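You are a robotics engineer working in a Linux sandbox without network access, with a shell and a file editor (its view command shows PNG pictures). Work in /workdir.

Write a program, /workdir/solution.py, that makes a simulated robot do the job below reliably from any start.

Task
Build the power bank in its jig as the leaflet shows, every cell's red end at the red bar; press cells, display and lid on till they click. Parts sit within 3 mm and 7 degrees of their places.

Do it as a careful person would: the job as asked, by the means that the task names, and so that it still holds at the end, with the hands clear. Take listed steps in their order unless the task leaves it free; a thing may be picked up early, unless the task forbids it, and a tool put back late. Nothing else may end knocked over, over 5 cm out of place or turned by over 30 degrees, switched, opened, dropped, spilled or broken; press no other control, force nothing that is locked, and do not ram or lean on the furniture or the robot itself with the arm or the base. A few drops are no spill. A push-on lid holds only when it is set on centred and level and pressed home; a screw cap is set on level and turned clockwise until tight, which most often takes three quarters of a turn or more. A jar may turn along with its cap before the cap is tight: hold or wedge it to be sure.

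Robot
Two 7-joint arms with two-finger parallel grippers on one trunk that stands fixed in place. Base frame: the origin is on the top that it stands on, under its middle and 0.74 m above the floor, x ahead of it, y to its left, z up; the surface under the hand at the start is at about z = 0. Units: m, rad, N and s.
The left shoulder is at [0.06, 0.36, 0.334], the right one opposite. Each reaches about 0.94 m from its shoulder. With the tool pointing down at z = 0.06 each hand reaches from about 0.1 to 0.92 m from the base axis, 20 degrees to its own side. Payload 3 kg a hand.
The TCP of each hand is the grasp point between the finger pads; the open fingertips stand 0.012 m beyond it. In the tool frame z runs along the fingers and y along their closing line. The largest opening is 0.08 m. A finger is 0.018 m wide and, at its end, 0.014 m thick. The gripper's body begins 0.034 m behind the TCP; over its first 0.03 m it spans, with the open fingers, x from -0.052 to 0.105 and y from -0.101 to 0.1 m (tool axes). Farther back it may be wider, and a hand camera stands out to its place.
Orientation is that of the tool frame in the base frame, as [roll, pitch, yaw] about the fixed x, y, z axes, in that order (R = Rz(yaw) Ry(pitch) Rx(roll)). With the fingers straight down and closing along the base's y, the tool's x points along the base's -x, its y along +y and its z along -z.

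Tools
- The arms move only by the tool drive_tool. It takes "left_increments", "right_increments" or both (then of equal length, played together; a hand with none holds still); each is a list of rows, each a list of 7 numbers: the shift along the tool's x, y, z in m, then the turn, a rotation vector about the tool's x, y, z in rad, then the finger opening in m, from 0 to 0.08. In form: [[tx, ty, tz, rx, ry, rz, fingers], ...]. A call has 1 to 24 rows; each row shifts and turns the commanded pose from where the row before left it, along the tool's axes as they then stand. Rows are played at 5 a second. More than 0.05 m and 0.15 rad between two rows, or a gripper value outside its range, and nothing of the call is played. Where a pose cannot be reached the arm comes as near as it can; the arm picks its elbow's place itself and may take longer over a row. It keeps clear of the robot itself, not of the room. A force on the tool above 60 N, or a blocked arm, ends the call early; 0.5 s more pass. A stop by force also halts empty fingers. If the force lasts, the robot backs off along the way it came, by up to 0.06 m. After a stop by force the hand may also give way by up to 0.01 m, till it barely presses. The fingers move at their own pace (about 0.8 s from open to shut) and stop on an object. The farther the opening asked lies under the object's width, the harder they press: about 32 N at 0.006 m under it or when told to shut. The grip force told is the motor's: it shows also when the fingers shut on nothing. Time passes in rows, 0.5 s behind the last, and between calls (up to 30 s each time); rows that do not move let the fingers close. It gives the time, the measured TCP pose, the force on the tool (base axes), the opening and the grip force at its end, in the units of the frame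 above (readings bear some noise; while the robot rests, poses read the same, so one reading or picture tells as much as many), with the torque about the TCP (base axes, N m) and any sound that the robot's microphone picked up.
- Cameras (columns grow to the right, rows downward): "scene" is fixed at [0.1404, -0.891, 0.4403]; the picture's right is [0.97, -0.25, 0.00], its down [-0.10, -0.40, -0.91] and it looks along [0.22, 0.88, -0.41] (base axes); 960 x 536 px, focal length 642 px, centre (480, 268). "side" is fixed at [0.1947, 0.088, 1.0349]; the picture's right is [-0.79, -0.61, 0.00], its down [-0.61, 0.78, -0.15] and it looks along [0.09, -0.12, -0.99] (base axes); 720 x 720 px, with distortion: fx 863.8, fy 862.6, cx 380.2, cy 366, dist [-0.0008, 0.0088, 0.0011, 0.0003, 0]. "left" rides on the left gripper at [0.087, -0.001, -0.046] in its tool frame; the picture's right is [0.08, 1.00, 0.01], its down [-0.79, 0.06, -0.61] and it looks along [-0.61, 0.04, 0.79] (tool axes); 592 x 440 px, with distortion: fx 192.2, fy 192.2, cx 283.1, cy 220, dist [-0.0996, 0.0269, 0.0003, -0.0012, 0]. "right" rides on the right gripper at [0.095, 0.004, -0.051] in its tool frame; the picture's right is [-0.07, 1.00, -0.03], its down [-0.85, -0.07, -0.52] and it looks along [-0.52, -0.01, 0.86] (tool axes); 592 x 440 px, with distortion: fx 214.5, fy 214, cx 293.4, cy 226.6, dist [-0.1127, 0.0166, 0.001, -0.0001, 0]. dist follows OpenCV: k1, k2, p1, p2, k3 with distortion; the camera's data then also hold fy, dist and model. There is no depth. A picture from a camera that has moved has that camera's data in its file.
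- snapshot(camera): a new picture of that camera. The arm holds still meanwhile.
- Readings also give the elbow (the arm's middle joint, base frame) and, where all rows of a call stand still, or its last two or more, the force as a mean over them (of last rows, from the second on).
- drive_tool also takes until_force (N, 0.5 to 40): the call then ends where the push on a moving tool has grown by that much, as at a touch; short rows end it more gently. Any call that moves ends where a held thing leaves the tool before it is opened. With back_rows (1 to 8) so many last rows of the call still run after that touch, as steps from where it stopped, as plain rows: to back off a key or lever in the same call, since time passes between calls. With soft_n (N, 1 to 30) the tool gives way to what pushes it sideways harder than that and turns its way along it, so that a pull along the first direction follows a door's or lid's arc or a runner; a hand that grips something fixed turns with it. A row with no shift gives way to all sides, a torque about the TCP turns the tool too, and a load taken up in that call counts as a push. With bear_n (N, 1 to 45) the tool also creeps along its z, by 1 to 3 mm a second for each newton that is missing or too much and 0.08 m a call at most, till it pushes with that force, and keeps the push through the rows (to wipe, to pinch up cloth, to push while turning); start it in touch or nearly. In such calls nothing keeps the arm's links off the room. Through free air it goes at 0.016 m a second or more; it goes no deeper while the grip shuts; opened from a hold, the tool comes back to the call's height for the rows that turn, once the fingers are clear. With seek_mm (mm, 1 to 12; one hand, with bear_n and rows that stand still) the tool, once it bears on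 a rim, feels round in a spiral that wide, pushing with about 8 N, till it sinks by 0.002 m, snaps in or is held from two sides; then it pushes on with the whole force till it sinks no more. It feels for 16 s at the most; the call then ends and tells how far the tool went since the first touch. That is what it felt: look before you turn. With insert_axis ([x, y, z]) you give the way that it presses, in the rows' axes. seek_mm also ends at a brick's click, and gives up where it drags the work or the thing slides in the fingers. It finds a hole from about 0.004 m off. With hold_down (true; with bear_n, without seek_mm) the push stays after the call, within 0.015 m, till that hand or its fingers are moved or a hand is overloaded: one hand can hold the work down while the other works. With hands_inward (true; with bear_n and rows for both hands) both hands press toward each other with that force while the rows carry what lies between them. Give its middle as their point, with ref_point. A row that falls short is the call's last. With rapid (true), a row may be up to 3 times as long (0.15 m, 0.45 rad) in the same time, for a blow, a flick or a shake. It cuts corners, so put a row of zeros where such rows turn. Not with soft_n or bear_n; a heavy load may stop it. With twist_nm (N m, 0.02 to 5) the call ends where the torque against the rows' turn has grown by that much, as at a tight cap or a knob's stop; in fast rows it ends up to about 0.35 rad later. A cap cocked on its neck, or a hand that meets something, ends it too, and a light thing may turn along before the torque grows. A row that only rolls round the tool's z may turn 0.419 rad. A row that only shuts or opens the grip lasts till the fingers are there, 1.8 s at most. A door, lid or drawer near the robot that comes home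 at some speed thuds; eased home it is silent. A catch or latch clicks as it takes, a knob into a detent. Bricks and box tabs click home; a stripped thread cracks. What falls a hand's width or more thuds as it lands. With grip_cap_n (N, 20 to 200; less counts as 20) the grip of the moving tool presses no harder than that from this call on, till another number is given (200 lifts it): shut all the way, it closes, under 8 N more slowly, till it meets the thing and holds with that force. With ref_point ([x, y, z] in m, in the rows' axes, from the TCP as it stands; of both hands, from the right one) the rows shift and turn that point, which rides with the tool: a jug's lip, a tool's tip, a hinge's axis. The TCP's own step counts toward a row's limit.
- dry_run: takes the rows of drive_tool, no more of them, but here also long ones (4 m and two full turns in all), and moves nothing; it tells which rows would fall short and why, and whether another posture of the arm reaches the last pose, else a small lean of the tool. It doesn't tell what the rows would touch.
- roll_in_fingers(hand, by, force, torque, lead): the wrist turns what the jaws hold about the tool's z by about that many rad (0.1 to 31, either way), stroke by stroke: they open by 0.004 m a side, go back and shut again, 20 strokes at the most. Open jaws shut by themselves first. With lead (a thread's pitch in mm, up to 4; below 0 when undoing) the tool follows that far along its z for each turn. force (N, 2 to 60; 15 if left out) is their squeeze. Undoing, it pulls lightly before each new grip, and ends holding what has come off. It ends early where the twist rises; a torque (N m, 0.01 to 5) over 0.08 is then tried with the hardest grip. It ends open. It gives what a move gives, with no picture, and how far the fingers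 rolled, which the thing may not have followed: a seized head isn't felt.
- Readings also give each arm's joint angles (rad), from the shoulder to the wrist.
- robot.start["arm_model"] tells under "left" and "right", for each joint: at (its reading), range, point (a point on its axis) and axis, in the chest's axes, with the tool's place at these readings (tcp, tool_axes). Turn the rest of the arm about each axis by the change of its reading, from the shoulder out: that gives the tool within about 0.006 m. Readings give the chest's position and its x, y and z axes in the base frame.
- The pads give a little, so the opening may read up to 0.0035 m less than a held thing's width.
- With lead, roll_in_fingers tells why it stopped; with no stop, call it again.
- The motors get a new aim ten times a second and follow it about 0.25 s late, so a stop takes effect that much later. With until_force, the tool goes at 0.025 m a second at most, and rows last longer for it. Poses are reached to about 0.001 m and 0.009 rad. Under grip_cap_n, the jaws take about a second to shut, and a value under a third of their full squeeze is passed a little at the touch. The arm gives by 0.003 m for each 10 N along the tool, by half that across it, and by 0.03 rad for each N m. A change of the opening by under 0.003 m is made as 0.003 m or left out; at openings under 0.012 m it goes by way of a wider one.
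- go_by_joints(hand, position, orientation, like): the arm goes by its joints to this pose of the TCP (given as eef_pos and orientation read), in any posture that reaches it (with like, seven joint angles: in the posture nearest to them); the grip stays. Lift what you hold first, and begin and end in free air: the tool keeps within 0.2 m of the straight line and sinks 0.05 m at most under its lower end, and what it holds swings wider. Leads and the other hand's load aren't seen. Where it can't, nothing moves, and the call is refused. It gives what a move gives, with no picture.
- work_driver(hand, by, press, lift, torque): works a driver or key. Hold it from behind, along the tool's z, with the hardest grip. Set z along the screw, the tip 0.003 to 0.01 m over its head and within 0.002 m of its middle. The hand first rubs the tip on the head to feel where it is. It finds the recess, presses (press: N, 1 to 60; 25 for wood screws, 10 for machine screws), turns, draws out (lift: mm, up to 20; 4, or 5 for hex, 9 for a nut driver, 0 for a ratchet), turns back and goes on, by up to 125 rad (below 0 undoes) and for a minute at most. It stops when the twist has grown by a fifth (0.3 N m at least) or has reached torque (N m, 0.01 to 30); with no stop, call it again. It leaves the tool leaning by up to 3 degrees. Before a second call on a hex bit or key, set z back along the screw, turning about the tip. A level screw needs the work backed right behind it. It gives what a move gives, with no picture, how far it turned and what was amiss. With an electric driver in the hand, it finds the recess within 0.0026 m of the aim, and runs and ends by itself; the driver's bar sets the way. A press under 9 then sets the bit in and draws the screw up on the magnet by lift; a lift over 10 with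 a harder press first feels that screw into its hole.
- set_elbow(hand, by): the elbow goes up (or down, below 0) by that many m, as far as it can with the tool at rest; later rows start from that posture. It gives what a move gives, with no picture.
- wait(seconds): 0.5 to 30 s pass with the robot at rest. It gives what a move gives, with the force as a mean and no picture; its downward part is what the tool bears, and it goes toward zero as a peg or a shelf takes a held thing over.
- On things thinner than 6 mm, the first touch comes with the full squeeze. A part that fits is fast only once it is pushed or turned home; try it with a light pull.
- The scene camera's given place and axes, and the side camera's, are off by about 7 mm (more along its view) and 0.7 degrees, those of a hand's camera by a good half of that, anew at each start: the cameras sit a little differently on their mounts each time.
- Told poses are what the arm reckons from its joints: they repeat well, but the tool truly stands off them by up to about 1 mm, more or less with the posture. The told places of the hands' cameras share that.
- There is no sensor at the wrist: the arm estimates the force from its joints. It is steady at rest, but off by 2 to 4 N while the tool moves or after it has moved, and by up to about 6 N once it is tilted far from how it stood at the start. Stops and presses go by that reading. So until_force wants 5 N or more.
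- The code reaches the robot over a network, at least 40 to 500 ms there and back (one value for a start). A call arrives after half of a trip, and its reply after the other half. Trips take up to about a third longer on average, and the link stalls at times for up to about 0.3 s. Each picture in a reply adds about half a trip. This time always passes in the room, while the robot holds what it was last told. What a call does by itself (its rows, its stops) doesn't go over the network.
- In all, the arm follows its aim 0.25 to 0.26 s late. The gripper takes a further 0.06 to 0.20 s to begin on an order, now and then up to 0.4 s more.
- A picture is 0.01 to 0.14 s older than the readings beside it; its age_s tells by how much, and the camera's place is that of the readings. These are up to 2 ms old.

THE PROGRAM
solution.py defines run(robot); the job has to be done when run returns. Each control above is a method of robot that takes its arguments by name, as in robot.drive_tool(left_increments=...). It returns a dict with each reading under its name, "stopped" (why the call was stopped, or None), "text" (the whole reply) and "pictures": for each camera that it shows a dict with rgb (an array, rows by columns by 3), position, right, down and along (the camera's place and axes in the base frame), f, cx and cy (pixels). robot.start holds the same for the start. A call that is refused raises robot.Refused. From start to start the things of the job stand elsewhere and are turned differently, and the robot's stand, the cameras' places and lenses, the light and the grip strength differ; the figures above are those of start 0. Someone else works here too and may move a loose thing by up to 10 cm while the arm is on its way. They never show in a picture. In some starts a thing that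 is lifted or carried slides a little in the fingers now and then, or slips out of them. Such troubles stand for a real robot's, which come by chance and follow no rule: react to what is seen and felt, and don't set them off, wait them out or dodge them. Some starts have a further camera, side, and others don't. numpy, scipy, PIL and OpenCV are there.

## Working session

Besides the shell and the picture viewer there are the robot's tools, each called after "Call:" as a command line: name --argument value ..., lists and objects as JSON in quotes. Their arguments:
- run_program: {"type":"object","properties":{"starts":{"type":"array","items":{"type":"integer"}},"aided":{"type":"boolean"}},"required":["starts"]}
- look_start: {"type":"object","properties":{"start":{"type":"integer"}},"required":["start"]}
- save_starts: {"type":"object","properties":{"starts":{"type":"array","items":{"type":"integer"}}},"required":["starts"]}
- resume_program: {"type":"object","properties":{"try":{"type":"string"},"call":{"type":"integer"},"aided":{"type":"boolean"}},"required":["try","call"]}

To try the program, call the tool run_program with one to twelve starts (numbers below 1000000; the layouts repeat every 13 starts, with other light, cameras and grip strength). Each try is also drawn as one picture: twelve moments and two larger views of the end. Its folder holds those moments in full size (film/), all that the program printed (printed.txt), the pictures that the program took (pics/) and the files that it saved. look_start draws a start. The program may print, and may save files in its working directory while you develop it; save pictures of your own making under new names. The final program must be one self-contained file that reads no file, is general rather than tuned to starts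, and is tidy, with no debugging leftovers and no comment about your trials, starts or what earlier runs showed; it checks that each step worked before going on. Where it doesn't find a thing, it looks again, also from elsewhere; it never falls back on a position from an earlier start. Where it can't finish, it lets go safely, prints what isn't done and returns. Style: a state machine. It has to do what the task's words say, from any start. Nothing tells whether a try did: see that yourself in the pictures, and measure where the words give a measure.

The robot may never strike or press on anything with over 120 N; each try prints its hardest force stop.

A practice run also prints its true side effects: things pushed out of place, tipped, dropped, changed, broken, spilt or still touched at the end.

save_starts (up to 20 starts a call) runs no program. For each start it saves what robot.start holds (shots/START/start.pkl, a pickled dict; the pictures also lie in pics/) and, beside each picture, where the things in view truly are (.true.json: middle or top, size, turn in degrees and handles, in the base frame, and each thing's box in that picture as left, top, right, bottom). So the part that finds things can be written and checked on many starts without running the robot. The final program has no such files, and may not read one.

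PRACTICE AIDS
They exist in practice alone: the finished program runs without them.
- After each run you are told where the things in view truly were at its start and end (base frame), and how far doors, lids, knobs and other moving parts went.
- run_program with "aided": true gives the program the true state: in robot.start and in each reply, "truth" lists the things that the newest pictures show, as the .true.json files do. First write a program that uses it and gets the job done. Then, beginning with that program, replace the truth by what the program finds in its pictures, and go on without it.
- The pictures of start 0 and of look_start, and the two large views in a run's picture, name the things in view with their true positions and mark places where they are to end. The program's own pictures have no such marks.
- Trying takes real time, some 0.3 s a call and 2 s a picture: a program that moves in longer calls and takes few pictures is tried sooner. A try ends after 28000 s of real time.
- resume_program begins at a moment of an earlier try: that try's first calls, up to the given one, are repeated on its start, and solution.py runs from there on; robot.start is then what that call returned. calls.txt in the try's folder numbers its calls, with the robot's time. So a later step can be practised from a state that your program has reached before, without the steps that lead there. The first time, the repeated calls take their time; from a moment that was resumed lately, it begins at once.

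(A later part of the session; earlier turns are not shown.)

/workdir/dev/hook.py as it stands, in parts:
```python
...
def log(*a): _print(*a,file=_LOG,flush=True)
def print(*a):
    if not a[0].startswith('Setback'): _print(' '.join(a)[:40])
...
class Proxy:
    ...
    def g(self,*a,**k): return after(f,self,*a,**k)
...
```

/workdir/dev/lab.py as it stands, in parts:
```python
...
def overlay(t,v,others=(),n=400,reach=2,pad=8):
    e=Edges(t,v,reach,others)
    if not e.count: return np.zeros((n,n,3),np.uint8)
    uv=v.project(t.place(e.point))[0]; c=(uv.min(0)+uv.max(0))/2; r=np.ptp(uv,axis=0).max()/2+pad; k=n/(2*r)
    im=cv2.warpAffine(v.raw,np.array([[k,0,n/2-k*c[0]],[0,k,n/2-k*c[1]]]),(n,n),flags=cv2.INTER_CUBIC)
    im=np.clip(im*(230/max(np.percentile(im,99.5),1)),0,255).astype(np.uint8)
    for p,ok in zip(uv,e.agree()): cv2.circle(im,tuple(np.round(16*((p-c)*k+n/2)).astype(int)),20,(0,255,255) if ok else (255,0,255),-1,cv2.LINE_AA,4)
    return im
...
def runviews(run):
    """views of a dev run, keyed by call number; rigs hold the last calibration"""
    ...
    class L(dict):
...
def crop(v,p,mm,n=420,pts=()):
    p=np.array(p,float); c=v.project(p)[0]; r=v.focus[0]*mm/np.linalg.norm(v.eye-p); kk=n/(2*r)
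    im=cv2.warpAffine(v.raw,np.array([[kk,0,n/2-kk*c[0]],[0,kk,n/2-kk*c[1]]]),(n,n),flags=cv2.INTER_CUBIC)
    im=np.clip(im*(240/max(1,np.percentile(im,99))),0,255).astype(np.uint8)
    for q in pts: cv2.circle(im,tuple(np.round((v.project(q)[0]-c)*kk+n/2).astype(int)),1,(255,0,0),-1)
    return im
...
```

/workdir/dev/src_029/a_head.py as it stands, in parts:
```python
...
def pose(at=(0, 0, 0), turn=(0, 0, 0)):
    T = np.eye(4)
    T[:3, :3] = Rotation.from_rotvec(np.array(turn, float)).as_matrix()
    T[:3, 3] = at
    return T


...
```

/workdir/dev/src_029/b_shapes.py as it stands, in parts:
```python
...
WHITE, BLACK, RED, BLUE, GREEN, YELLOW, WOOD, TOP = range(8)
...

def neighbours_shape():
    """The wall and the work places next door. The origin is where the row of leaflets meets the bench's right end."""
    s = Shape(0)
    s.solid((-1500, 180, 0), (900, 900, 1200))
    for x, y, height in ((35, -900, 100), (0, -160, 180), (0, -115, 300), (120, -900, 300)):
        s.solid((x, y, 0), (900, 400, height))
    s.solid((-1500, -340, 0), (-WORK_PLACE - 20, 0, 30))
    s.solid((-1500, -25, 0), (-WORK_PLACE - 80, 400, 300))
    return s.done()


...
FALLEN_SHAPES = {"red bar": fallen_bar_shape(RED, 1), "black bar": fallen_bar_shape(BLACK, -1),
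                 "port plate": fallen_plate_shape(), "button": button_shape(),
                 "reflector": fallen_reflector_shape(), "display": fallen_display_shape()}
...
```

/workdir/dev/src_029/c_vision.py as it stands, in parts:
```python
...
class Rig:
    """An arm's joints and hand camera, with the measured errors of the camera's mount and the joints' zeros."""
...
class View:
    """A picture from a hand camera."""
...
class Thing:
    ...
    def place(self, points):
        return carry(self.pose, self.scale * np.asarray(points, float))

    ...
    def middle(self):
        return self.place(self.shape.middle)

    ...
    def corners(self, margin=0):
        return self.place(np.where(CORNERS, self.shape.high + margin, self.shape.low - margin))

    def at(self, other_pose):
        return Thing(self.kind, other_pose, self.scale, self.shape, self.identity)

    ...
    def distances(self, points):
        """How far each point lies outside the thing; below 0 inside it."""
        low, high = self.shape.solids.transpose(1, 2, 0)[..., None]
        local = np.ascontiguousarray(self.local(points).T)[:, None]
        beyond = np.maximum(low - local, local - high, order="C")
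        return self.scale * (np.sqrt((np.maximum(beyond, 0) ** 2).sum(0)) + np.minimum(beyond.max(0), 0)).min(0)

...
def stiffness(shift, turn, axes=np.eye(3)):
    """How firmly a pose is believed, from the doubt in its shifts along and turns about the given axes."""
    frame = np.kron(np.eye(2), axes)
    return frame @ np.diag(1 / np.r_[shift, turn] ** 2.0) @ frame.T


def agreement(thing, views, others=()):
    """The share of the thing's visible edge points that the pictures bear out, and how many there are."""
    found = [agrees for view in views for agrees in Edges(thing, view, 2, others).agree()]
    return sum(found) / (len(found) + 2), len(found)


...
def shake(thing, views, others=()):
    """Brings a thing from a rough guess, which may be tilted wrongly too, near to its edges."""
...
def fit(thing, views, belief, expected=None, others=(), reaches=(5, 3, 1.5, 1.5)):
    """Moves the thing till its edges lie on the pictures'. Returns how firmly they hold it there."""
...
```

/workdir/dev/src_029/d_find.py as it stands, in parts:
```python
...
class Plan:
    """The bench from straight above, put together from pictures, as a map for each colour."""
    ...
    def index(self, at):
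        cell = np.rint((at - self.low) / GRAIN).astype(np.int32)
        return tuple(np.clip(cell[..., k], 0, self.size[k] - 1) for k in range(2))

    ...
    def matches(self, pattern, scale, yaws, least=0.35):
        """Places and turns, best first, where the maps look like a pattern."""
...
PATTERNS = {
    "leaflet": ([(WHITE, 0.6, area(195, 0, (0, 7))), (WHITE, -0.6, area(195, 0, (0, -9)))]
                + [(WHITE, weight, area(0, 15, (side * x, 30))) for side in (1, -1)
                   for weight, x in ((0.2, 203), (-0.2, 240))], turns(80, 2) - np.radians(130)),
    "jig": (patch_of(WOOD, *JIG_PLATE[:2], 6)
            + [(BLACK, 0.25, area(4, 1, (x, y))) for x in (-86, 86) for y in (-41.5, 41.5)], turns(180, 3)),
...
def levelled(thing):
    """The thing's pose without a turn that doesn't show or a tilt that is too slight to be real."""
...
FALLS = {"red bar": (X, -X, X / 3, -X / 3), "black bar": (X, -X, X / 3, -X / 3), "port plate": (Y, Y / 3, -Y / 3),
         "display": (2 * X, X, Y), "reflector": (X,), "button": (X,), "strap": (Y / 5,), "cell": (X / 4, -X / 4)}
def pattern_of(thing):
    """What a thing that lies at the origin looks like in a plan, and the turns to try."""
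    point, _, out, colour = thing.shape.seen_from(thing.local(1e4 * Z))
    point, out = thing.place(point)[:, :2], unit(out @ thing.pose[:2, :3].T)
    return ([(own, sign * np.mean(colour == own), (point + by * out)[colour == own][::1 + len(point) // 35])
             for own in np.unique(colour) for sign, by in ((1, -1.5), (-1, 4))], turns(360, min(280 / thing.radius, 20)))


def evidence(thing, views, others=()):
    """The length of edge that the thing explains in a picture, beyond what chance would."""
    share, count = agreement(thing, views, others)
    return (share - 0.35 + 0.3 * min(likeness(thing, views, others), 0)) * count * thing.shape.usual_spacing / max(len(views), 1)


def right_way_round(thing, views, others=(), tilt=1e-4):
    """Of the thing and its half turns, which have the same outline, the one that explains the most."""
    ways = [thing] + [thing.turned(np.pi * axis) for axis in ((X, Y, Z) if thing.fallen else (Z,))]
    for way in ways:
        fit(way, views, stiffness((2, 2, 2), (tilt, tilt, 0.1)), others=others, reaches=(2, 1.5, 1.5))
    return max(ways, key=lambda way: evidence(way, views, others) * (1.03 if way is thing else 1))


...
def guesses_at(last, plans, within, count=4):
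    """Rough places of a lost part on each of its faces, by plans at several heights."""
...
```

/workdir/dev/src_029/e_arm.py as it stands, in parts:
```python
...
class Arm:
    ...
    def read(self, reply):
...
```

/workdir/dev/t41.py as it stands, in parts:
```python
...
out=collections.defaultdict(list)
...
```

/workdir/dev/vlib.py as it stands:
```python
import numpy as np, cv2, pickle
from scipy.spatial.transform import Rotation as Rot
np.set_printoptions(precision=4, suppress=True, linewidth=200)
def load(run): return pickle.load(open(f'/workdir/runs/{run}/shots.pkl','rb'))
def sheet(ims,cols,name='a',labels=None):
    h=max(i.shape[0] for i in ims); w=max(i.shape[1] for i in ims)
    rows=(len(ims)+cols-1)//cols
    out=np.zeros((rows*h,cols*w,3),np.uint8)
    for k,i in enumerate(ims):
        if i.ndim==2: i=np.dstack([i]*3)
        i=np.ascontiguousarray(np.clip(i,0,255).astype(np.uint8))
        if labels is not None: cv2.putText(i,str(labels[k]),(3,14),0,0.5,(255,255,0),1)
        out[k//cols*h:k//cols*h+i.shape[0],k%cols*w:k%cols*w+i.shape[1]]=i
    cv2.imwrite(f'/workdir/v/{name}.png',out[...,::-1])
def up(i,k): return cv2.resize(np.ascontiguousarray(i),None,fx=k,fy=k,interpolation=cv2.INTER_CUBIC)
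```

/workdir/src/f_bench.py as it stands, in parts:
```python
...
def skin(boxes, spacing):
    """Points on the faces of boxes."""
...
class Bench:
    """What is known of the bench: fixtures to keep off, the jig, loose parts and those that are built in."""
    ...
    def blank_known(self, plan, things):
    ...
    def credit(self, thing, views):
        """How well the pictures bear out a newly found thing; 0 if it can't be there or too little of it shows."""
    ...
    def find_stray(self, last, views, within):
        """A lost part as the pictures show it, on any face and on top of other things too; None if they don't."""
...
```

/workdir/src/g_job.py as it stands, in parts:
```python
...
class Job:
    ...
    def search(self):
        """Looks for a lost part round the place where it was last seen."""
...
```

```bash
cd /workdir && python - <<'E'
import glob,collections
C=collections.Counter(); N=collections.Counter(); M=collections.Counter()
for f in sorted(glob.glob('runs/01[7-9]*/log.txt')+glob.glob('runs/0[23]*/log.txt')):
    k=None; prev=None
    for l in open(f):
        if l.startswith('== step'):
            k=l[8:].split(' call')[0].split(' ',1)[1]; s=l.split()[2]
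            if s!=prev: N[k]+=1; first=True
            else: first=False
            prev=s
        if '!!' in l and 'left the tool' in l and 'SABOTAGE' not in l: C[k]+=1
        if '!! approach' in l and "isn't where" in l and first: M[k]+=1
for k in N: print(k,N[k],'slips',C[k],'moved',M[k])
E
cd dev; cat > t87.py <<'E'
exec(open('lab.py').read())
ims=[];L=[]
for run,ns,p in (('031_start112',(420,432,435,486),(285,-194,5)),('031_start115',(401,404,407,410),(268,-109,2)),('031_start117',(333,336,339,342),(304,-164,18)),('031_start118',(322,358,361,364),(309,-265,21))):
    V,_=runviews(run)
    for n in ns: n=min(V.S,key=lambda k:abs(k-n)); ims.append(crop(V[n],p,55,300)); L.append(n)
sheet(ims,4,labels=L)
E
python t87.py
```

```text
shell 98 slips 7 moved 2
red bar 96 slips 3 moved 0
black bar 92 slips 3 moved 3
board 89 slips 0 moved 0
port plate 86 slips 2 moved 0
cell 496 slips 17 moved 13
strap 73 slips 0 moved 1
display 74 slips 0 moved 3
reflector 73 slips 2 moved 3
button 71 slips 1 moved 7
lid 67 slips 1 moved 3
 66 slips 0 moved 0
```

View /workdir/v/a.png

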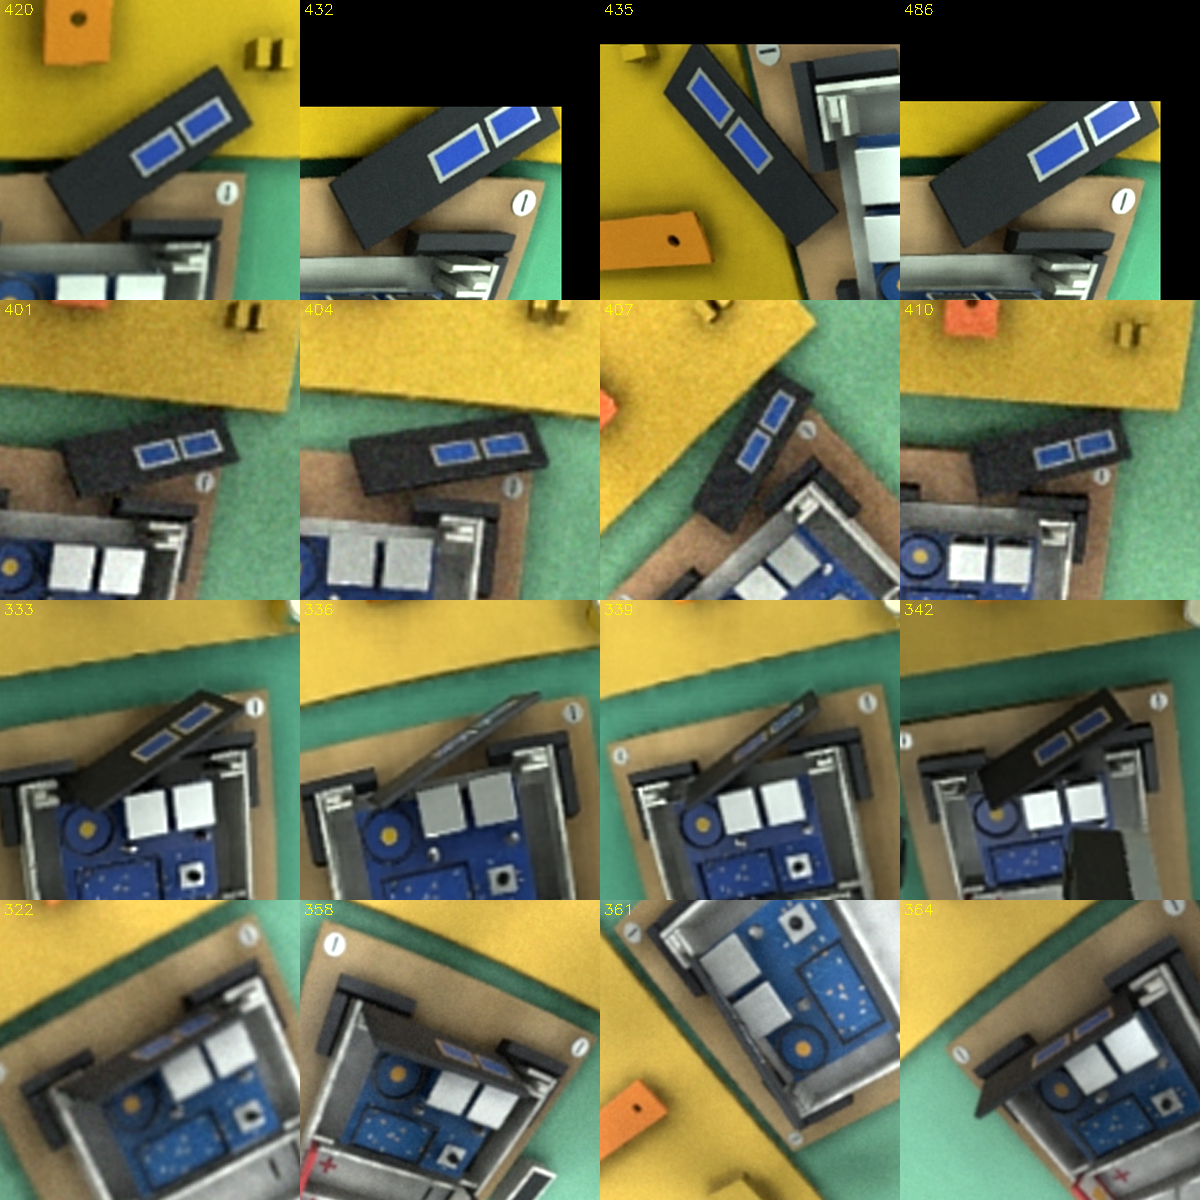

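```bash
cd /workdir
grep -n "^def \|^class " src/c_vision.py; sed -n '/^class Edges/,/^def calibrate/p' src/c_vision.py | head -150; sed -n '/^def plate_shape/,/^def cell_shape/p;/^def fallen_plate_shape/,/^def fallen_reflector/p' src/b_shapes.py; grep -n "^PLATE\|^PORT" src/b_shapes.py
```

```text
12:def finger_boxes(gap):
22:def crossed(points, eye, boxes):
31:class Rig:
60:class View:
115:class Thing:
172:def tints(rgb, rig):
180:def tinted(view, colour, blur):
185:def edges_in_view(thing, view, others):
200:class Edges:
250:def sensitivity(gradient, placed, pivot):
254:def stiffness(shift, turn, axes=np.eye(3)):
260:def agreement(thing, views, others=()):
266:def slide(thing, views, steps, others=(), blur=0):
284:def shake(thing, views, others=()):
295:def slide_lengthwise(thing, views, others=()):
307:def lattice(*spans):
312:def fit(thing, views, belief, expected=None, others=(), reaches=(5, 3, 1.5, 1.5)):
329:def calibrate_by_edges(things, views, rigs, reaches=(3, 2, 1.5, 1.5)):
364:def plan_view(view, height, grain, radius):
374:def landmarks(view):
390:def meeting(eyes, rays):
398:def calibrate_by_landmarks(views, rigs):
430:def balance_colours(rig, views):
class Edges:
    """A thing's edge points as a picture shows them, each looked for within reach px of where it should be."""

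    def __init__(self, thing, view, reach, others=()):
        self.thing, self.view = thing, view
        self.point, self.colour, pixel, across = edges_in_view(thing, view, others)
        self.count, self.contrast, self.plane = len(pixel), np.zeros(0), np.zeros((0, 3))
        if self.count:
            along = across[:, ::-1] * (-1, 1)
            offset = self.search(pixel, along, across, reach + 2 * thing.shape.glints)
            pixel = pixel + (offset - thing.shape.glints * np.median(offset).clip(-1.5, 3))[:, None] * across
            plane = np.cross(view.rays(pixel), view.rays(pixel + along))
            self.plane = plane / (dot(plane, view.rays(pixel + across)) + 1e-12)[:, None]

    def search(self, pixel, along, across, reach):
        """Offsets of the edges: the face's colour picks each one, and the step in colour there pins it down."""
        offsets = np.arange(-round(2 * reach) - 6, round(2 * reach) + 7) / 2
        line = pixel[:, None] + offsets[:, None] * across[:, None]
        rgb = sum(self.view.colours(line + aside * along[:, None]) for aside in (-0.7, 0, 0.7)) / 3
        each = np.arange(self.count)
        tint = tints(rgb, self.view.rig)[self.colour, each]
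        drop = (tint[:, :-6] + tint[:, 1:-5] - tint[:, 5:-1] - tint[:, 6:])[:, 3:-3] / 2
        best = np.argmax(drop * np.exp(-0.5 * (offsets[6:-6] / reach) ** 2), 1) + 6
        inside, outside = rgb[each, best - 3], rgb[each, best + 3]
        self.contrast = drop[each, best - 6] / (np.maximum(inside, outside).max(-1) + 25)
        rgb = np.maximum(rgb, 0) ** GAMMA
        change = rgb[each, best - 3] - rgb[each, best + 3]
        change = change + 2 * change.mean(-1, keepdims=True)
        slope = np.pad(dot(rgb[:, :-2] - rgb[:, 2:], change[:, None]), ((0, 0), (1, 1)))
        best = best + np.argmax(slope[each[:, None], best[:, None] + np.arange(-2, 3)], 1) - 2
        before, peak, after = (slope[each, best + k] for k in (-1, 0, 1))
        self.contrast[(before > peak) | (after > peak)] = 0
        return offsets[best] + np.clip(0.25 * (after - before) / np.maximum(2 * peak - before - after, 1e-6), -0.5, 0.5)

    def errors(self):
        """For each point: how many px it lies off its edge, how that grows with its place, and the place."""
        placed = self.thing.place(self.point)
        sight = placed - self.view.eye
        distance = np.linalg.norm(sight, axis=1, keepdims=True)
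        gradient = self.plane @ self.view.pose[:3, :3].T / distance
        return dot(gradient, sight), gradient, placed

    def weights(self, error, tolerance):
        trust = np.clip((self.contrast - FAINT / 2) / (3 * FAINT), 0, 1)
        return trust / (1 + (error / tolerance) ** 2) ** 2 / EDGE_DOUBT ** 2

    def agree(self, tolerance=0.8):
        return (np.abs(self.errors()[0]) < tolerance) & (self.contrast > FAINT)


def sensitivity(gradient, placed, pivot):
    return np.c_[gradient, np.cross(placed - pivot, gradient)]


def stiffness(shift, turn, axes=np.eye(3)):
    """How firmly a pose is believed, from the doubt in its shifts along and turns about the given axes."""
    frame = np.kron(np.eye(2), axes)
    return frame @ np.diag(1 / np.r_[shift, turn] ** 2.0) @ frame.T


def agreement(thing, views, others=()):
    """The share of the thing's visible edge points that the pictures bear out, and how many there are."""
    found = [agrees for view in views for agrees in Edges(thing, view, 2, others).agree()]
    return sum(found) / (len(found) + 2), len(found)


def slide(thing, views, steps, others=(), blur=0):
    """Nudges the thing by that one of the steps at which its edges show best. Coarse steps want blurred pictures."""
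    total = np.zeros(len(steps))
    for view in views:
        found = edges_in_view(thing, view, others)
        point, colour, pixel, across = (column[::1 + len(column) // 70 if blur else 1] for column in found)
        placed = thing.place(point)
        moves = [np.broadcast_to(way, placed.shape) for way in (X, Y, Z)]
        moves += [np.cross(way, placed - thing.pose[:3, 3]) for way in (X, Y, Z)]
        effect = np.stack([view.project(placed + 0.01 * move)[0] - pixel for move in moves], 1) / 0.01
        at = np.float32(pixel[:, None]) + np.float32(steps) @ np.float32(effect)
        for own in np.unique(colour):
            inside, outside = (cv2.remap(tinted(view, own, blur), at[colour == own] + np.float32(side * across[colour == own, None]),
                                         None, cv2.INTER_LINEAR, borderMode=cv2.BORDER_REPLICATE) for side in (-1, 1 + 1.5 * blur))
            total += np.tanh((inside - outside) / np.float32(40)).sum(0)
    thing.pose = nudged(thing.pose, steps[np.argmax(total - 1e-3 * np.abs(steps).sum(1))])


def shake(thing, views, others=()):
    """Brings a thing from a rough guess, which may be tilted wrongly too, near to its edges."""
    dice, size = np.random.default_rng(0), thing.shape.size
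    levers = np.maximum(np.sqrt(size @ size - size ** 2) / 2, 25)
    for spread, blur in ((7, 2), (5, 2), (3.5, 2), (2.5, 1), (1.5, 1), (1, 1)):
        jolts = spread * dice.normal(size=(1200, 6)) * np.linspace(0, 1.2, 1200)[:, None] ** 0.3
        turn = jolts[:, 3:] / levers @ thing.pose[:3, :3].T
        shift = jolts[:, :3] * (0.6, 0.6, 1) + np.cross(turn, thing.pose[:3, 3] - thing.middle)
        slide(thing, views, np.c_[shift, turn], others, blur)


def slide_lengthwise(thing, views, others=()):
    """Long edges and the shell's bays fit at many places along a thing; it lies where the fewest of them overhang."""
    size = thing.shape.size
    steps = np.outer(sorted(range(-10, 11), key=abs), size == size.max()) * thing.scale * PITCH / 8
    for _ in range(3 if size.max() > 55 else 0):
        shares, counts = np.transpose([agreement(thing.at(thing.pose @ pose(step)), views, others) for step in steps])
        best = np.argmax((shares - 0.2 - 0.025 * steps.any(1)) * counts)
        thing.pose = thing.pose @ pose(steps[best])
        if best < len(steps) - 6:
            break


def lattice(*spans):
    """Every combination of evenly spread values; each span is (largest value, count to each side)."""
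    return np.array(list(itertools.product(*(np.linspace(-most, most, 2 * count + 1) for most, count in spans))))


def fit(thing, views, belief, expected=None, others=(), reaches=(5, 3, 1.5, 1.5)):
    """Moves the thing till its edges lie on the pictures'. Returns how firmly they hold it there."""
    expected = thing.pose if expected is None else expected
    for reach in reaches:
        found = [Edges(thing, view, reach, others) for view in views]
        for tolerance in (reach, 0.6 * reach, 0.4 * reach):
            firmness, pull = belief.copy(), belief @ difference(thing.pose, expected)
            for edges in found:
                error, gradient, placed = edges.errors()
                rows = sensitivity(gradient, placed, thing.pose[:3, 3])
                weighted = rows.T * edges.weights(error, tolerance) / max(1, reach / 1.5) ** 2 / (1 + edges.count / 60)
                firmness += weighted @ rows
                pull += weighted @ error
            thing.pose = nudged(thing.pose, -np.linalg.solve(firmness, pull))
    return firmness


def calibrate_by_edges(things, views, rigs, reaches=(3, 2, 1.5, 1.5)):
def plate_shape():
    s = Shape(2.0)
    s.box((-PLATE[0], -PLATE[1], 0), PLATE, BLACK)
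    for face, end in itertools.product((1, -1), repeat=2):
        s.mark((face * PLATE[0], 9 * end, 10), (face * PLATE[0], 23 * end, 10), face * X, BLACK, has=end)
    return s.done()


def cell_shape():
def fallen_plate_shape():
    s = Shape(2.0)
    s.box((-PLATE[0], -PLATE[1], 0), PLATE, BLACK)
    for face, at in itertools.product((1, -1), SOCKET[2:4]):
        s.patch((face * PLATE[0], at - PORT[0], PORT[1]), (face * PLATE[0], at + PORT[0], PORT[2]), WHITE, face * X)
    s.marks = list(plate_shape().marks)
    return s.done()


def fallen_reflector_shape():
33:PLATE = (1.15, 29.1, 20.1)
34:PORT = (7.2, 7.7, 15.7)                     # half width, z from, to
```

```bash
cd /workdir/dev && mkdir -p cases && cat > t88.py <<'E'
exec(open('lab.py').read())
import re
for f in sorted(glob.glob('/workdir/runs/02[0-5]*/log.txt')+glob.glob('/workdir/runs/03[1-9]*/log.txt')+glob.glob('/workdir/runs/04*/log.txt')):
    d=f[:-8]; run=d.split('/')[-1]; st=sorted(glob.glob(d+'/state*.pkl')); seen=set(); S=None
    if not st or glob.glob(f'cases/{run}_*') or not os.path.exists(d+'/views.pkl'): continue
    for l in open(f):
        if 'SKIP' in l: break
        m=re.search(r'stray (.*) \[(\d+)\] within (\d+):.*TRUE (.*)',l)
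        if not m: continue
        T=[np.array(x.split(),float) for x in re.findall(r'\[(.*?)\]',m[4])]; tilts=[int(x) for x in re.findall(r'\] (\d+)',m[4])]
        if len(T)!=1: continue
        if S is None:
            S=[]
            with open(d+'/views.pkl','rb') as g:
                while True:
                    try: S.append(pickle.load(g))
                    except Exception: break
            V,rigs=runviews(run)
        n,within=int(m[2]),int(m[3]); ns=[s['n'] for s in S if s['n']>=n][:4]; vs=[V[k] for k in ns]
        centre=np.mean([v.eye for v in vs],0)
        if within==190: prev=l
        pm=re.search(r'within \w+: \[(.*?)\]',last) if within==25 else None
        last=l; aim=np.array(pm[1].split(),float) if pm else None
        if within==25 and aim is None: continue
        key=(m[1],within,tuple(np.round(T[0]/6)),aim is not None and tuple(np.round(aim/25)))
        if key in seen: continue
        seen.add(key); step=vs[0].s['step']; old=[s['n'] for s in S if s['state']=='check' and s['step']==step-1][-2:]
        sd=pickle.load(open(st[0],'rb'))
        pickle.dump(dict(kind=m[1],within=within,true=T[0],tilt=tilts[0],aim=aim,views=[V.S[k] for k in ns],old=[V.S[k] for k in old],rigs={h:vars(r) for h,r in rigs.items()},fixtures=sd['fixtures'],level=sd['level'],scale=sd['scale']),open(f'cases/{run}_{n}.pkl','wb'))
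E
sed -i 's/^for f in sorted/last=""\nfor f in sorted/' t88.py; timeout 580 python t88.py; ls cases | wc -l; du -sh cases
cat > cs.py <<'E'
exec(open('lab.py').read())
def load_case(name):
    c=pickle.load(open(f'cases/{name}.pkl','rb')); rigs={}
    for h,v in c['rigs'].items(): rigs[h]=Rig(None,None); vars(rigs[h]).update(v)
    def mk(s):
        p=dict(s['pic']); p['rgb']=cv2.imdecode(p['png'],1); v=View(p,rigs[s['hand']],s['q'],s['gap']); v.raw=p['rgb']; v.n=s['n']; return v
    b=Bench([]); s=c['views'][0]; b.level,b.scale=c['level'],c['scale']; b.fixtures=[Thing(*t) for t in c['fixtures']]
    un=lambda k,at,sc:Thing(k,at,sc,None if at[2,2]>.85 else FALLEN_SHAPES.get(k))
    T=[un(*t) for t in s['things']]; b.jig,b.built,b.loose=T[0],T[1:1+s['step']],T[1+s['step']:]; b.earlier=[mk(x) for x in c['old']]
    return c,b,[mk(x) for x in c['views']],un(*s['part'])
E
```

```text
205
400M	cases
```

```bash
cd /workdir/dev && cat > t89.py <<'E'
# usage: t89.py tag half [kind]   runs find_stray on the saved cases
import os; os.environ['OMP_NUM_THREADS']=os.environ['OPENBLAS_NUM_THREADS']='1'
exec(open('cs.py').read()); cv2.setNumThreads(1)
tag,half=sys.argv[1],int(sys.argv[2]); kinds=sys.argv[3:]; out={}
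names=[n[:-4] for n in sorted(os.listdir('cases'))]
runs=sorted({n.rsplit('_',1)[0] for n in names})
names=sorted([n for n in names if runs.index(n.rsplit('_',1)[0])%2==half],key=lambda n:(n.rsplit('_',1)[0],int(n.rsplit('_',1)[1])))
prev=None
for name in names:
    c,b,vs,last=load_case(name)
    if kinds and c['kind'] not in kinds or last.kind!=c['kind']: continue
    if c['within']==25:
        last=prev if prev is not None and prev.kind==c['kind'] and np.linalg.norm(prev.middle-c['aim'])<10 else last.at(pose(c['aim']-last.middle)@last.pose)
    t0=time.process_time(); f=b.find_stray(last,vs,c['within'])
    if c['within']==190: prev=f
    there=np.linalg.norm((c['true']-last.middle)[:2])<c['within']
    out[name]=dict(kind=c['kind'],within=c['within'],there=there,off=f and np.linalg.norm(f.middle-c['true']),tilt=c['tilt'],ftilt=f and np.degrees(np.arccos(f.pose[2,2].clip(-1,1))),share=f and agreement(f,vs,b.parts)[0],pose=f and f.pose,t=time.process_time()-t0,ev=f and evidence(f,vs,b.parts))
    pickle.dump(out,open(f'res_{tag}_{half}.pkl','wb'))
E
cat > t90.py <<'E'
import pickle,sys,glob,collections,numpy as np
def get(tag): return {k:v for f in glob.glob(f'res_{tag}_?.pkl') for k,v in pickle.load(open(f,'rb')).items()}
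def verdict(r):
    if r['off'] is None: return 'MISS' if r['there'] else 'none'
    if r['off']>6: return 'FALSE'
    return 'ok' if r['kind']=='cell' or abs(r['ftilt']-r['tilt'])<20 else 'TILT'
R=get(sys.argv[1]); O=get(sys.argv[2]) if len(sys.argv)>2 else None
C=collections.defaultdict(collections.Counter)
for k,r in sorted(R.items()):
    v=verdict(r); C[r['kind']][f"{r['within']}{v}"]+=1
    if (v not in('ok','none') and not O) or (O and k in O and (verdict(O[k])!=v or v not in('ok','none') and len(sys.argv)>3)):
        print(k.replace('start',''),r['kind'],r['within'],O and verdict(O[k]) or '',v,r['tilt'],*(() if r['off'] is None else (f"{r['ftilt']:.0f} off {r['off']:.0f} sh {r['share']:.2f} ev {r['ev']:.0f}",)))
for k,c in C.items(): print(k,dict(sorted(c.items())))
print(len(R),'mean t',np.mean([r['t'] for r in R.values()]).round(1))
E
(python t89.py base 0 & python t89.py base 1; wait) 2>&1 | tail -5; python t90.py base
```

```text
Still running in the background as job /tmp/bash_jobs.1000/03fdc0169157 (pid 15345).
```

```bash
cd /workdir/dev; for i in $(seq 55); do [ -f /tmp/bash_jobs.1000/03fdc0169157/rc ] && break; sleep 10; done; python t90.py base
```

```text
020_61_309 port plate 25  FALSE 87 90 off 18 sh 0.60 ev 49
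020_61_472 port plate 25  FALSE 87 90 off 17 sh 0.58 ev 45
022_69_676 button 190  TILT 0 180 off 1 sh 0.64 ev 13
022_69_688 button 25  TILT 0 180 off 1 sh 0.90 ev 24
022_71_767 button 190  MISS 27
022_73_988 button 25  TILT 0 180 off 2 sh 0.87 ev 15
023_78_860 reflector 190  TILT 180 0 off 0 sh 0.90 ev 24
023_78_872 reflector 25  TILT 180 0 off 1 sh 0.88 ev 23
023_79_237 black bar 190  FALSE 23 0 off 93 sh 0.57 ev 62
023_79_249 black bar 25  FALSE 23 23 off 99 sh 0.53 ev 41
023_81_1319 reflector 190  FALSE 0 0 off 34 sh 0.98 ev 28
023_81_1331 reflector 25  FALSE 0 0 off 34 sh 0.99 ev 28
023_82_787 reflector 190  TILT 180 0 off 2 sh 0.84 ev 22
023_82_799 reflector 25  TILT 180 0 off 1 sh 0.92 ev 25
023_82_869 button 190  TILT 90 0 off 2 sh 0.60 ev 14
023_86_968 button 25  TILT 180 0 off 1 sh 0.94 ev 34
025_96_631 display 190  FALSE 0 90 off 9 sh 0.45 ev 11
025_96_643 display 25  MISS 0
025_96_818 button 190  TILT 180 0 off 1 sh 0.96 ev 35
031_112_641 port plate 25  FALSE 84 33 off 166 sh 0.44 ev 9
031_114_1247 cell 25  MISS 45
031_114_291 port plate 190  FALSE 0 36 off 211 sh 0.61 ev 26
031_114_733 cell 25  MISS 45
031_115_401 port plate 190  FALSE 68 0 off 185 sh 0.67 ev 30
031_115_681 port plate 25  FALSE 68 0 off 283 sh 0.63 ev 25
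031_117_333 port plate 190  FALSE 29 29 off 142 sh 0.54 ev 15
031_117_601 port plate 25  FALSE 29 21 off 122 sh 0.59 ev 22
031_118_322 port plate 190  FALSE 25 90 off 130 sh 0.47 ev 15
031_121_421 black bar 190  FALSE 91 151 off 94 sh 0.68 ev 44
031_121_433 black bar 25  FALSE 91 0 off 94 sh 0.54 ev 19
031_121_466 black bar 25  FALSE 91 29 off 12 sh 0.61 ev 62
031_121_714 black bar 25  FALSE 91 30 off 275 sh 0.46 ev 15
red bar {'190ok': 9, '25ok': 9}
shell {'190ok': 8, '25ok': 9}
black bar {'190FALSE': 2, '190ok': 12, '25FALSE': 4, '25none': 4, '25ok': 13}
cell {'190ok': 16, '25MISS': 2, '25ok': 15}
display {'190FALSE': 1, '190ok': 5, '25MISS': 1, '25ok': 5}
reflector {'190FALSE': 1, '190TILT': 2, '190ok': 3, '25FALSE': 1, '25TILT': 2, '25ok': 4}
port plate {'190FALSE': 4, '190ok': 8, '25FALSE': 5, '25none': 17, '25ok': 8}
lid {'190ok': 1, '25ok': 1}
button {'190MISS': 1, '190TILT': 3, '190ok': 7, '25TILT': 3, '25ok': 7}
strap {'190ok': 2, '25ok': 2}
197 mean t 15.6
```

```bash
cd /workdir/dev && cat > t91.py <<'E'
exec(open('cs.py').read())
ims=[];L=[]; rng=np.random.default_rng(0); TP=pickle.load(open('truep.pkl','rb')) if os.path.exists('truep.pkl') else {}
for name in sys.argv[1:]:
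    name=name.replace('_','_start',1); c,b,vs,last=load_case(name); sh=FALLEN_SHAPES[c['kind']]; best=[]
    if name not in TP:
      G=[]
      for i in range(1500):
        R=Rotation.from_euler('ZXZ',(rng.uniform(0,360),c['tilt'],rng.uniform(0,360)),degrees=True)
        t=Thing(c['kind'],pose(c['true'],R.as_rotvec())@pose(-b.scale*sh.middle),b.scale,sh)
        if t.corners()[:,2].min()>b.level-3: G.append((evidence(t,vs[:2],b.parts),t))
      for _,t in sorted(G,key=lambda e:-e[0])[:12]:
        shake(t,vs,b.parts); fit(t,vs,stiffness((4,4,4),(.2,.2,.2)),others=b.parts,reaches=(3,2,1.5)); t=right_way_round(t,vs,b.parts,.2)
        if np.linalg.norm(t.middle-c['true'])<8: best.append((evidence(t,vs,b.parts),t.pose))
      if not best: print(name,'no fit'); ims.append(crop(vs[0],c['true'],70,330)); L.append(name); continue
      TP[name]=max(best,key=lambda e:e[0])[1]; pickle.dump(TP,open('truep.pkl','wb'))
    t=Thing(c['kind'],TP[name],b.scale,sh); l=t.at(levelled(t))
    plans=[Plan(vs,b.level+h) for h in(5,15,25,35)]
    for p in plans: b.blank_known(p,[])
    G=list(guesses_at(last,plans,190))
    print(name,t.pose[2,:3],f'off {np.linalg.norm(t.middle-c["true"]):.1f} share {agreement(t,vs,b.parts)[0]:.2f} ev {evidence(t,vs,b.parts):.0f} credit {b.credit(t,vs):.2f} | levelled {agreement(l,vs,b.parts)[0]:.2f} | guesses',len(G),np.sort([np.linalg.norm(g.middle-t.middle) for g in G])[:8:2].round(),flush=True)
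    ims.append(overlay(t,vs[0],b.parts,n=330,pad=25)); L.append(name)
sheet(ims,4,labels=L)
E
timeout 570 python t91.py 031_115_401 031_117_333 031_118_322 031_121_421 023_79_237 020_61_309 031_112_432 031_112_420
```

```text
031_start115_401 [0.92 0.11 0.37] off 0.6 share 0.85 ev 123 credit 0.85 | levelled 0.85 | guesses 41 [32. 53. 64. 64.]
031_start117_333 [0.49 0.04 0.87] off 0.7 share 0.71 ev 75 credit 0.71 | levelled 0.70 | guesses 41 [13. 18. 18. 18.]
031_start118_322 [0.35 0.22 0.91] off 0.7 share 0.69 ev 73 credit 0.69 | levelled 0.69 | guesses 41 [ 8. 41. 41. 42.]
031_start121_421 [ 0.07 -1.   -0.03] off 0.3 share 0.97 ev 72 credit 0.00 | levelled 0.97 | guesses 49 [78. 88. 91. 91.]
023_start79_237 [-0.   -0.14 -0.99] off 3.9 share 0.71 ev 89 credit 0.71 | levelled 0.15 | guesses 49 [10. 10. 10. 10.]
020_start61_309 [1.   0.05 0.07] off 0.6 share 0.78 ev 88 credit 0.80 | levelled 0.57 | guesses 41 [49. 65. 68. 68.]
031_start112_432 [0.99 0.07 0.12] off 0.5 share 0.73 ev 85 credit 0.73 | levelled 0.46 | guesses 41 [44. 44. 44. 44.]
031_start112_420 [0.99 0.06 0.12] off 0.4 share 0.86 ev 105 credit 0.85 | levelled 0.77 | guesses 41 [6. 9. 9. 9.]
```

View /workdir/v/a.png

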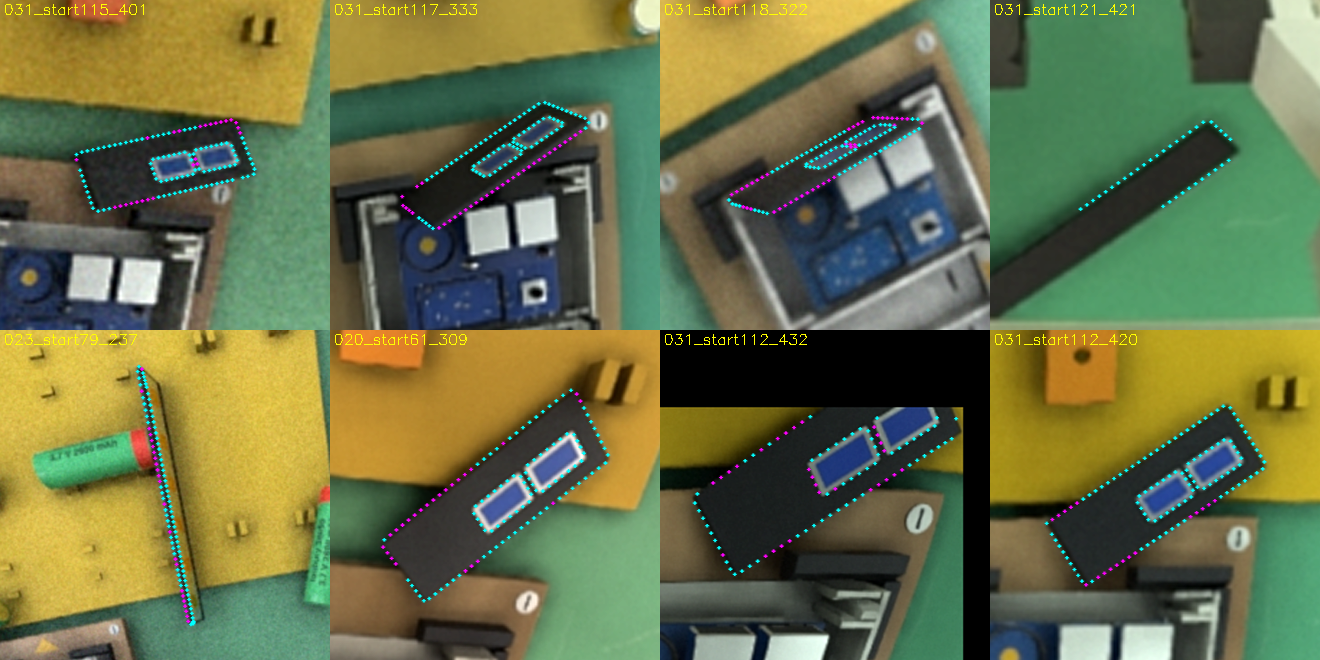

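```bash
cd /workdir/dev && cat > t92.py <<'E'
exec(open('cs.py').read())
ims=[];L=[]; TP=pickle.load(open('truep.pkl','rb'))
for name in sys.argv[1:]:
    name=name.replace('_','_start',1); c,b,vs,last=load_case(name); t=Thing(c['kind'],TP[name],b.scale,FALLEN_SHAPES[c['kind']])
    plans=[Plan(vs,b.level+h) for h in(5,15,25,35)]
    for p in plans: b.blank_known(p,[])
    out=[]
    for fall in (0*X,*FALLS[last.kind]):
        rest = pose(turn=fall * np.pi / 2) @ pose(-last.scale * last.shape.middle); model = Thing(last.kind, rest, last.scale, FALLEN_SHAPES.get(last.kind))
        pattern, yaws = pattern_of(model) if np.abs(fall).max() > 0.5 else PATTERNS[last.kind]
        M=sorted([m for p in plans for m in itertools.islice(p.matches(pattern,last.scale,yaws,.15),60)],key=lambda m:-m[2]); taken=[]
        for at,yaw,s in M:
            if all(np.linalg.norm((at-o)*(1,1,.4))>10 for o in taken) and np.linalg.norm((at-last.middle)[:2])<190:
                taken.append(at)
                if np.linalg.norm((at-t.middle)[:2])<15: out.append((len(taken),round(s,2),round(M[0][2],2))); break
        else: out.append(None)
    print(name,out,[(u.kind,round(u.distances(t.corners()).min())) for u in b.parts if u.distances(t.place(skin(t.shape.solids,4))).min()<0])
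    p=plans[0 if t.middle[2]-b.level<11 else 1]; i,j=p.index(t.middle[:2])
    for m in (np.dstack([p.maps[BLACK]]*3),np.dstack([p.maps[WHITE],p.maps[BLACK]*.5,p.maps[BLUE]])):
        m=np.pad(m,((90,90),(90,90),(0,0)))[i:i+180,j:j+180]; ims.append(cv2.resize((m*255).astype(np.uint8)[::-1,::-1],(330,330))); L.append(name)
sheet(ims,4,labels=L)
E
timeout 570 python t92.py 031_115_401 031_117_333 031_118_322 031_121_421 | sed 's/np.float64//g'
```

```text
031_start115_401 [(5, (0.87), (0.99)), None, (5, (0.87), (0.99)), (5, (0.87), (0.99))] [('jig', 2)]
031_start117_333 [(3, (0.84), (0.98)), (18, (0.36), (0.47)), (3, (0.84), (0.98)), (3, (0.84), (0.98))] [('jig', 1), ('shell', 0)]
031_start118_322 [(7, (0.85), (1.0)), (15, (0.34), (0.51)), (7, (0.85), (1.0)), (7, (0.85), (1.0))] [('shell', -1)]
031_start121_421 [None, None, None, None, None] []
```

View /workdir/v/a.png

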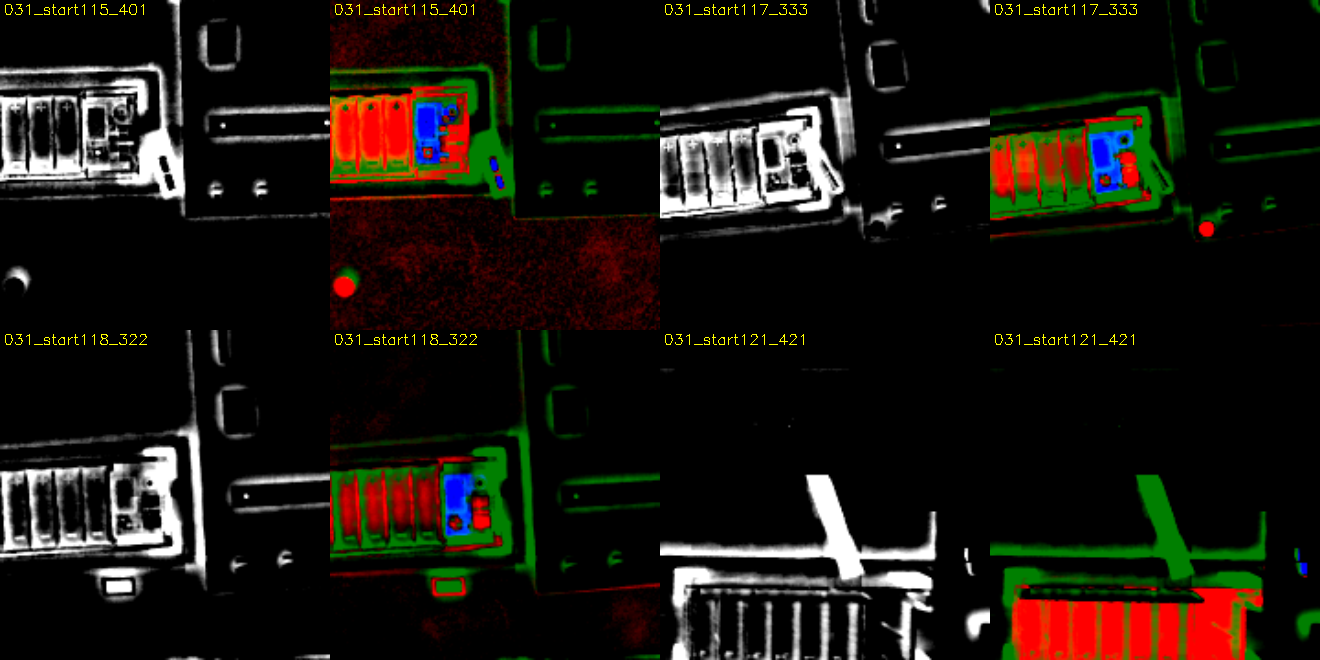

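```bash
cd /workdir && for f in runs/02[2-9]*/log.txt runs/031*/log.txt; do s=$(echo $f | sed 's/.*start\([0-9]*\).*/\1/'); echo $((s%13)) $s $(grep -m1 " scale " $f | sed -e 's/.*missing//' -e 's/array//g' -e "s/[(),']//g" -e 's/leaflet//' -e 's/neighbours//' | tr -d '[]' | cut -c1-60); done | sort -n -k1 -k2 | awk 'NF>3{ if($1!=p) printf "\n%s: ",$1; p=$1; o=($3~/^[a-z]/)?1:0; printf "%s(%s,%s|%s) ",$2,$(3+o),$(4+o),$(6+o)}' | sed 's/\.//g'; sed -n '/^def leaflet_shape/,/^def trunk/p' src/b_shapes.py; grep -n "^LEAFLET\|^WORK_PLACE\|^WHITE\|range(" src/a_head.py src/b_shapes.py | head -5; cat dev/t18.py
```

```text
65(517,-55|-547) 78(517,-55|-547) 91(517,-54|-546) 104(514,-28|-545) 117(517,-55|-547) 
1: 66(516,-162|-655) 79(516,-162|-656) 92(517,-162|-656) 105(516,-162|-651) 118(517,-162|-655) 
2: 80(536,16|-483) 93(536,16|-483) 106(537,16|-483) 119(537,16|-483) 
3: 68(555,-34|-518) 81(555,-33|-523) 94(555,-34|-519) 107(553,1|-519) 120(555,-34|-519) 
4: 69(531,-42|-497) 82(531,-42|-492) 108(531,-41|-491) 121(531,-67|-497) 
5: 83(501,15|-485) 96(502,15|-485) 
6: 71(506,-66|-558) 84(506,-65|-557) 97(506,-63|-559) 110(507,-56|-557) 
7: 72(540,-25|-525) 85(540,-25|-524) 98(540,-25|-524) 111(541,-25|-524) 
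8: 73(546,19|-589) 86(546,19|-589) 99(547,19|-589) 112(546,18|-590) 
9: 74(507,11|-477) 87(506,11|-477) 100(508,-12|-480) 113(507,-12|-481) 
10: 75(467,-33|-531) 88(466,-32|-530) 101(467,-33|-531) 114(467,-32|-530) 
11: 76(514,44|-496) 89(513,44|-495) 102(513,44|-496) 115(513,45|-495) 
12: 77(525,-88|-548) 90(526,-88|-553) 103(526,-88|-553) def leaflet_shape():
    """The origin is the middle of the sheet's lower edge, and y runs up the sheet."""
    s = Shape(8.0)
    x, y, _ = LEAFLET
    s.solid((-x, 0, -4), (x, y, 0))
    s.solid((-0.6 * x, 0, -150), (0.6 * x, y, 0))
    s.patch((-x, 0, 0), (x, y, 0), WHITE)
    return s.done()


def trunk_shape():
src/b_shapes.py:6:WORK_PLACE = 915.0                          # its width along the bench; not scaled
src/b_shapes.py:7:LEAFLET = (212.0, 306.0, np.radians(60))    # half width, length up the sheet, slope; not scaled
src/b_shapes.py:47:WHITE, BLACK, RED, BLUE, GREEN, YELLOW, WOOD, TOP = range(8)
src/b_shapes.py:52:    angles = (np.arange(count) + 0.5) * np.pi / 2 / count
src/b_shapes.py:79:        return a + np.outer((np.arange(count) + 0.7) / (count + 0.4), b - a)
exec(open('lab.py').read())
class A:
    def __init__(s,y): s.shoulder=np.array([60,y,334.])
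def bench_of(r):
    W,jig,level,T=survey_views(r); b=Bench([A(-360),A(360)]); b.plan=Plan(W,6); b.find_fixtures(b.plan); b.jig=jig; b.measure(); return b,W,T
def test(r):
    b,W,T=bench_of(r); b.find_parts(b.plan); out=[]
    for k,c,yaw in T:
        m=[t for t in b.loose if t.kind==k and np.linalg.norm(t.middle-c)<12]
        if not m: out.append(f'MISS {k} {c[:2]}')
        elif np.linalg.norm(m[0].middle-c)>2.5: out.append(f'off {k} {(m[0].middle-c).round()}')
        elif k in('shell','red bar','black bar','board','port plate','lid','cell') and abs(wrapped(heading(m[0].pose[:3,0])-np.radians(yaw)))>.3: out.append(f'YAW {k} {np.degrees(wrapped(heading(m[0].pose[:3,0])-np.radians(yaw))):.0f}')
    for t in b.loose:
        if not any(t.kind==k and np.linalg.norm(t.middle-c)<12 for k,c,_ in T): out.append(f'FALSE {t.kind} {t.middle.round()}')
    sh={}
    for t in b.loose: sh[t.kind]=min(sh.get(t.kind,1),agreement(t,nearest_views(W,t.middle),b.parts)[0])
    return r[1:3]+'_'+r.split('start')[1],out,{k:round(float(v),2) for k,v in sh.items() if v<0.58}
if __name__=='__main__':
    import multiprocessing as mp; cv2.setNumThreads(1)
    runs=[d.split('/')[-1] for d in sorted(glob.glob('/workdir/runs/'+sys.argv[1]))]
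    with mp.Pool(2) as P:
        for x in P.imap(test,runs): print(*x,flush=True)
```

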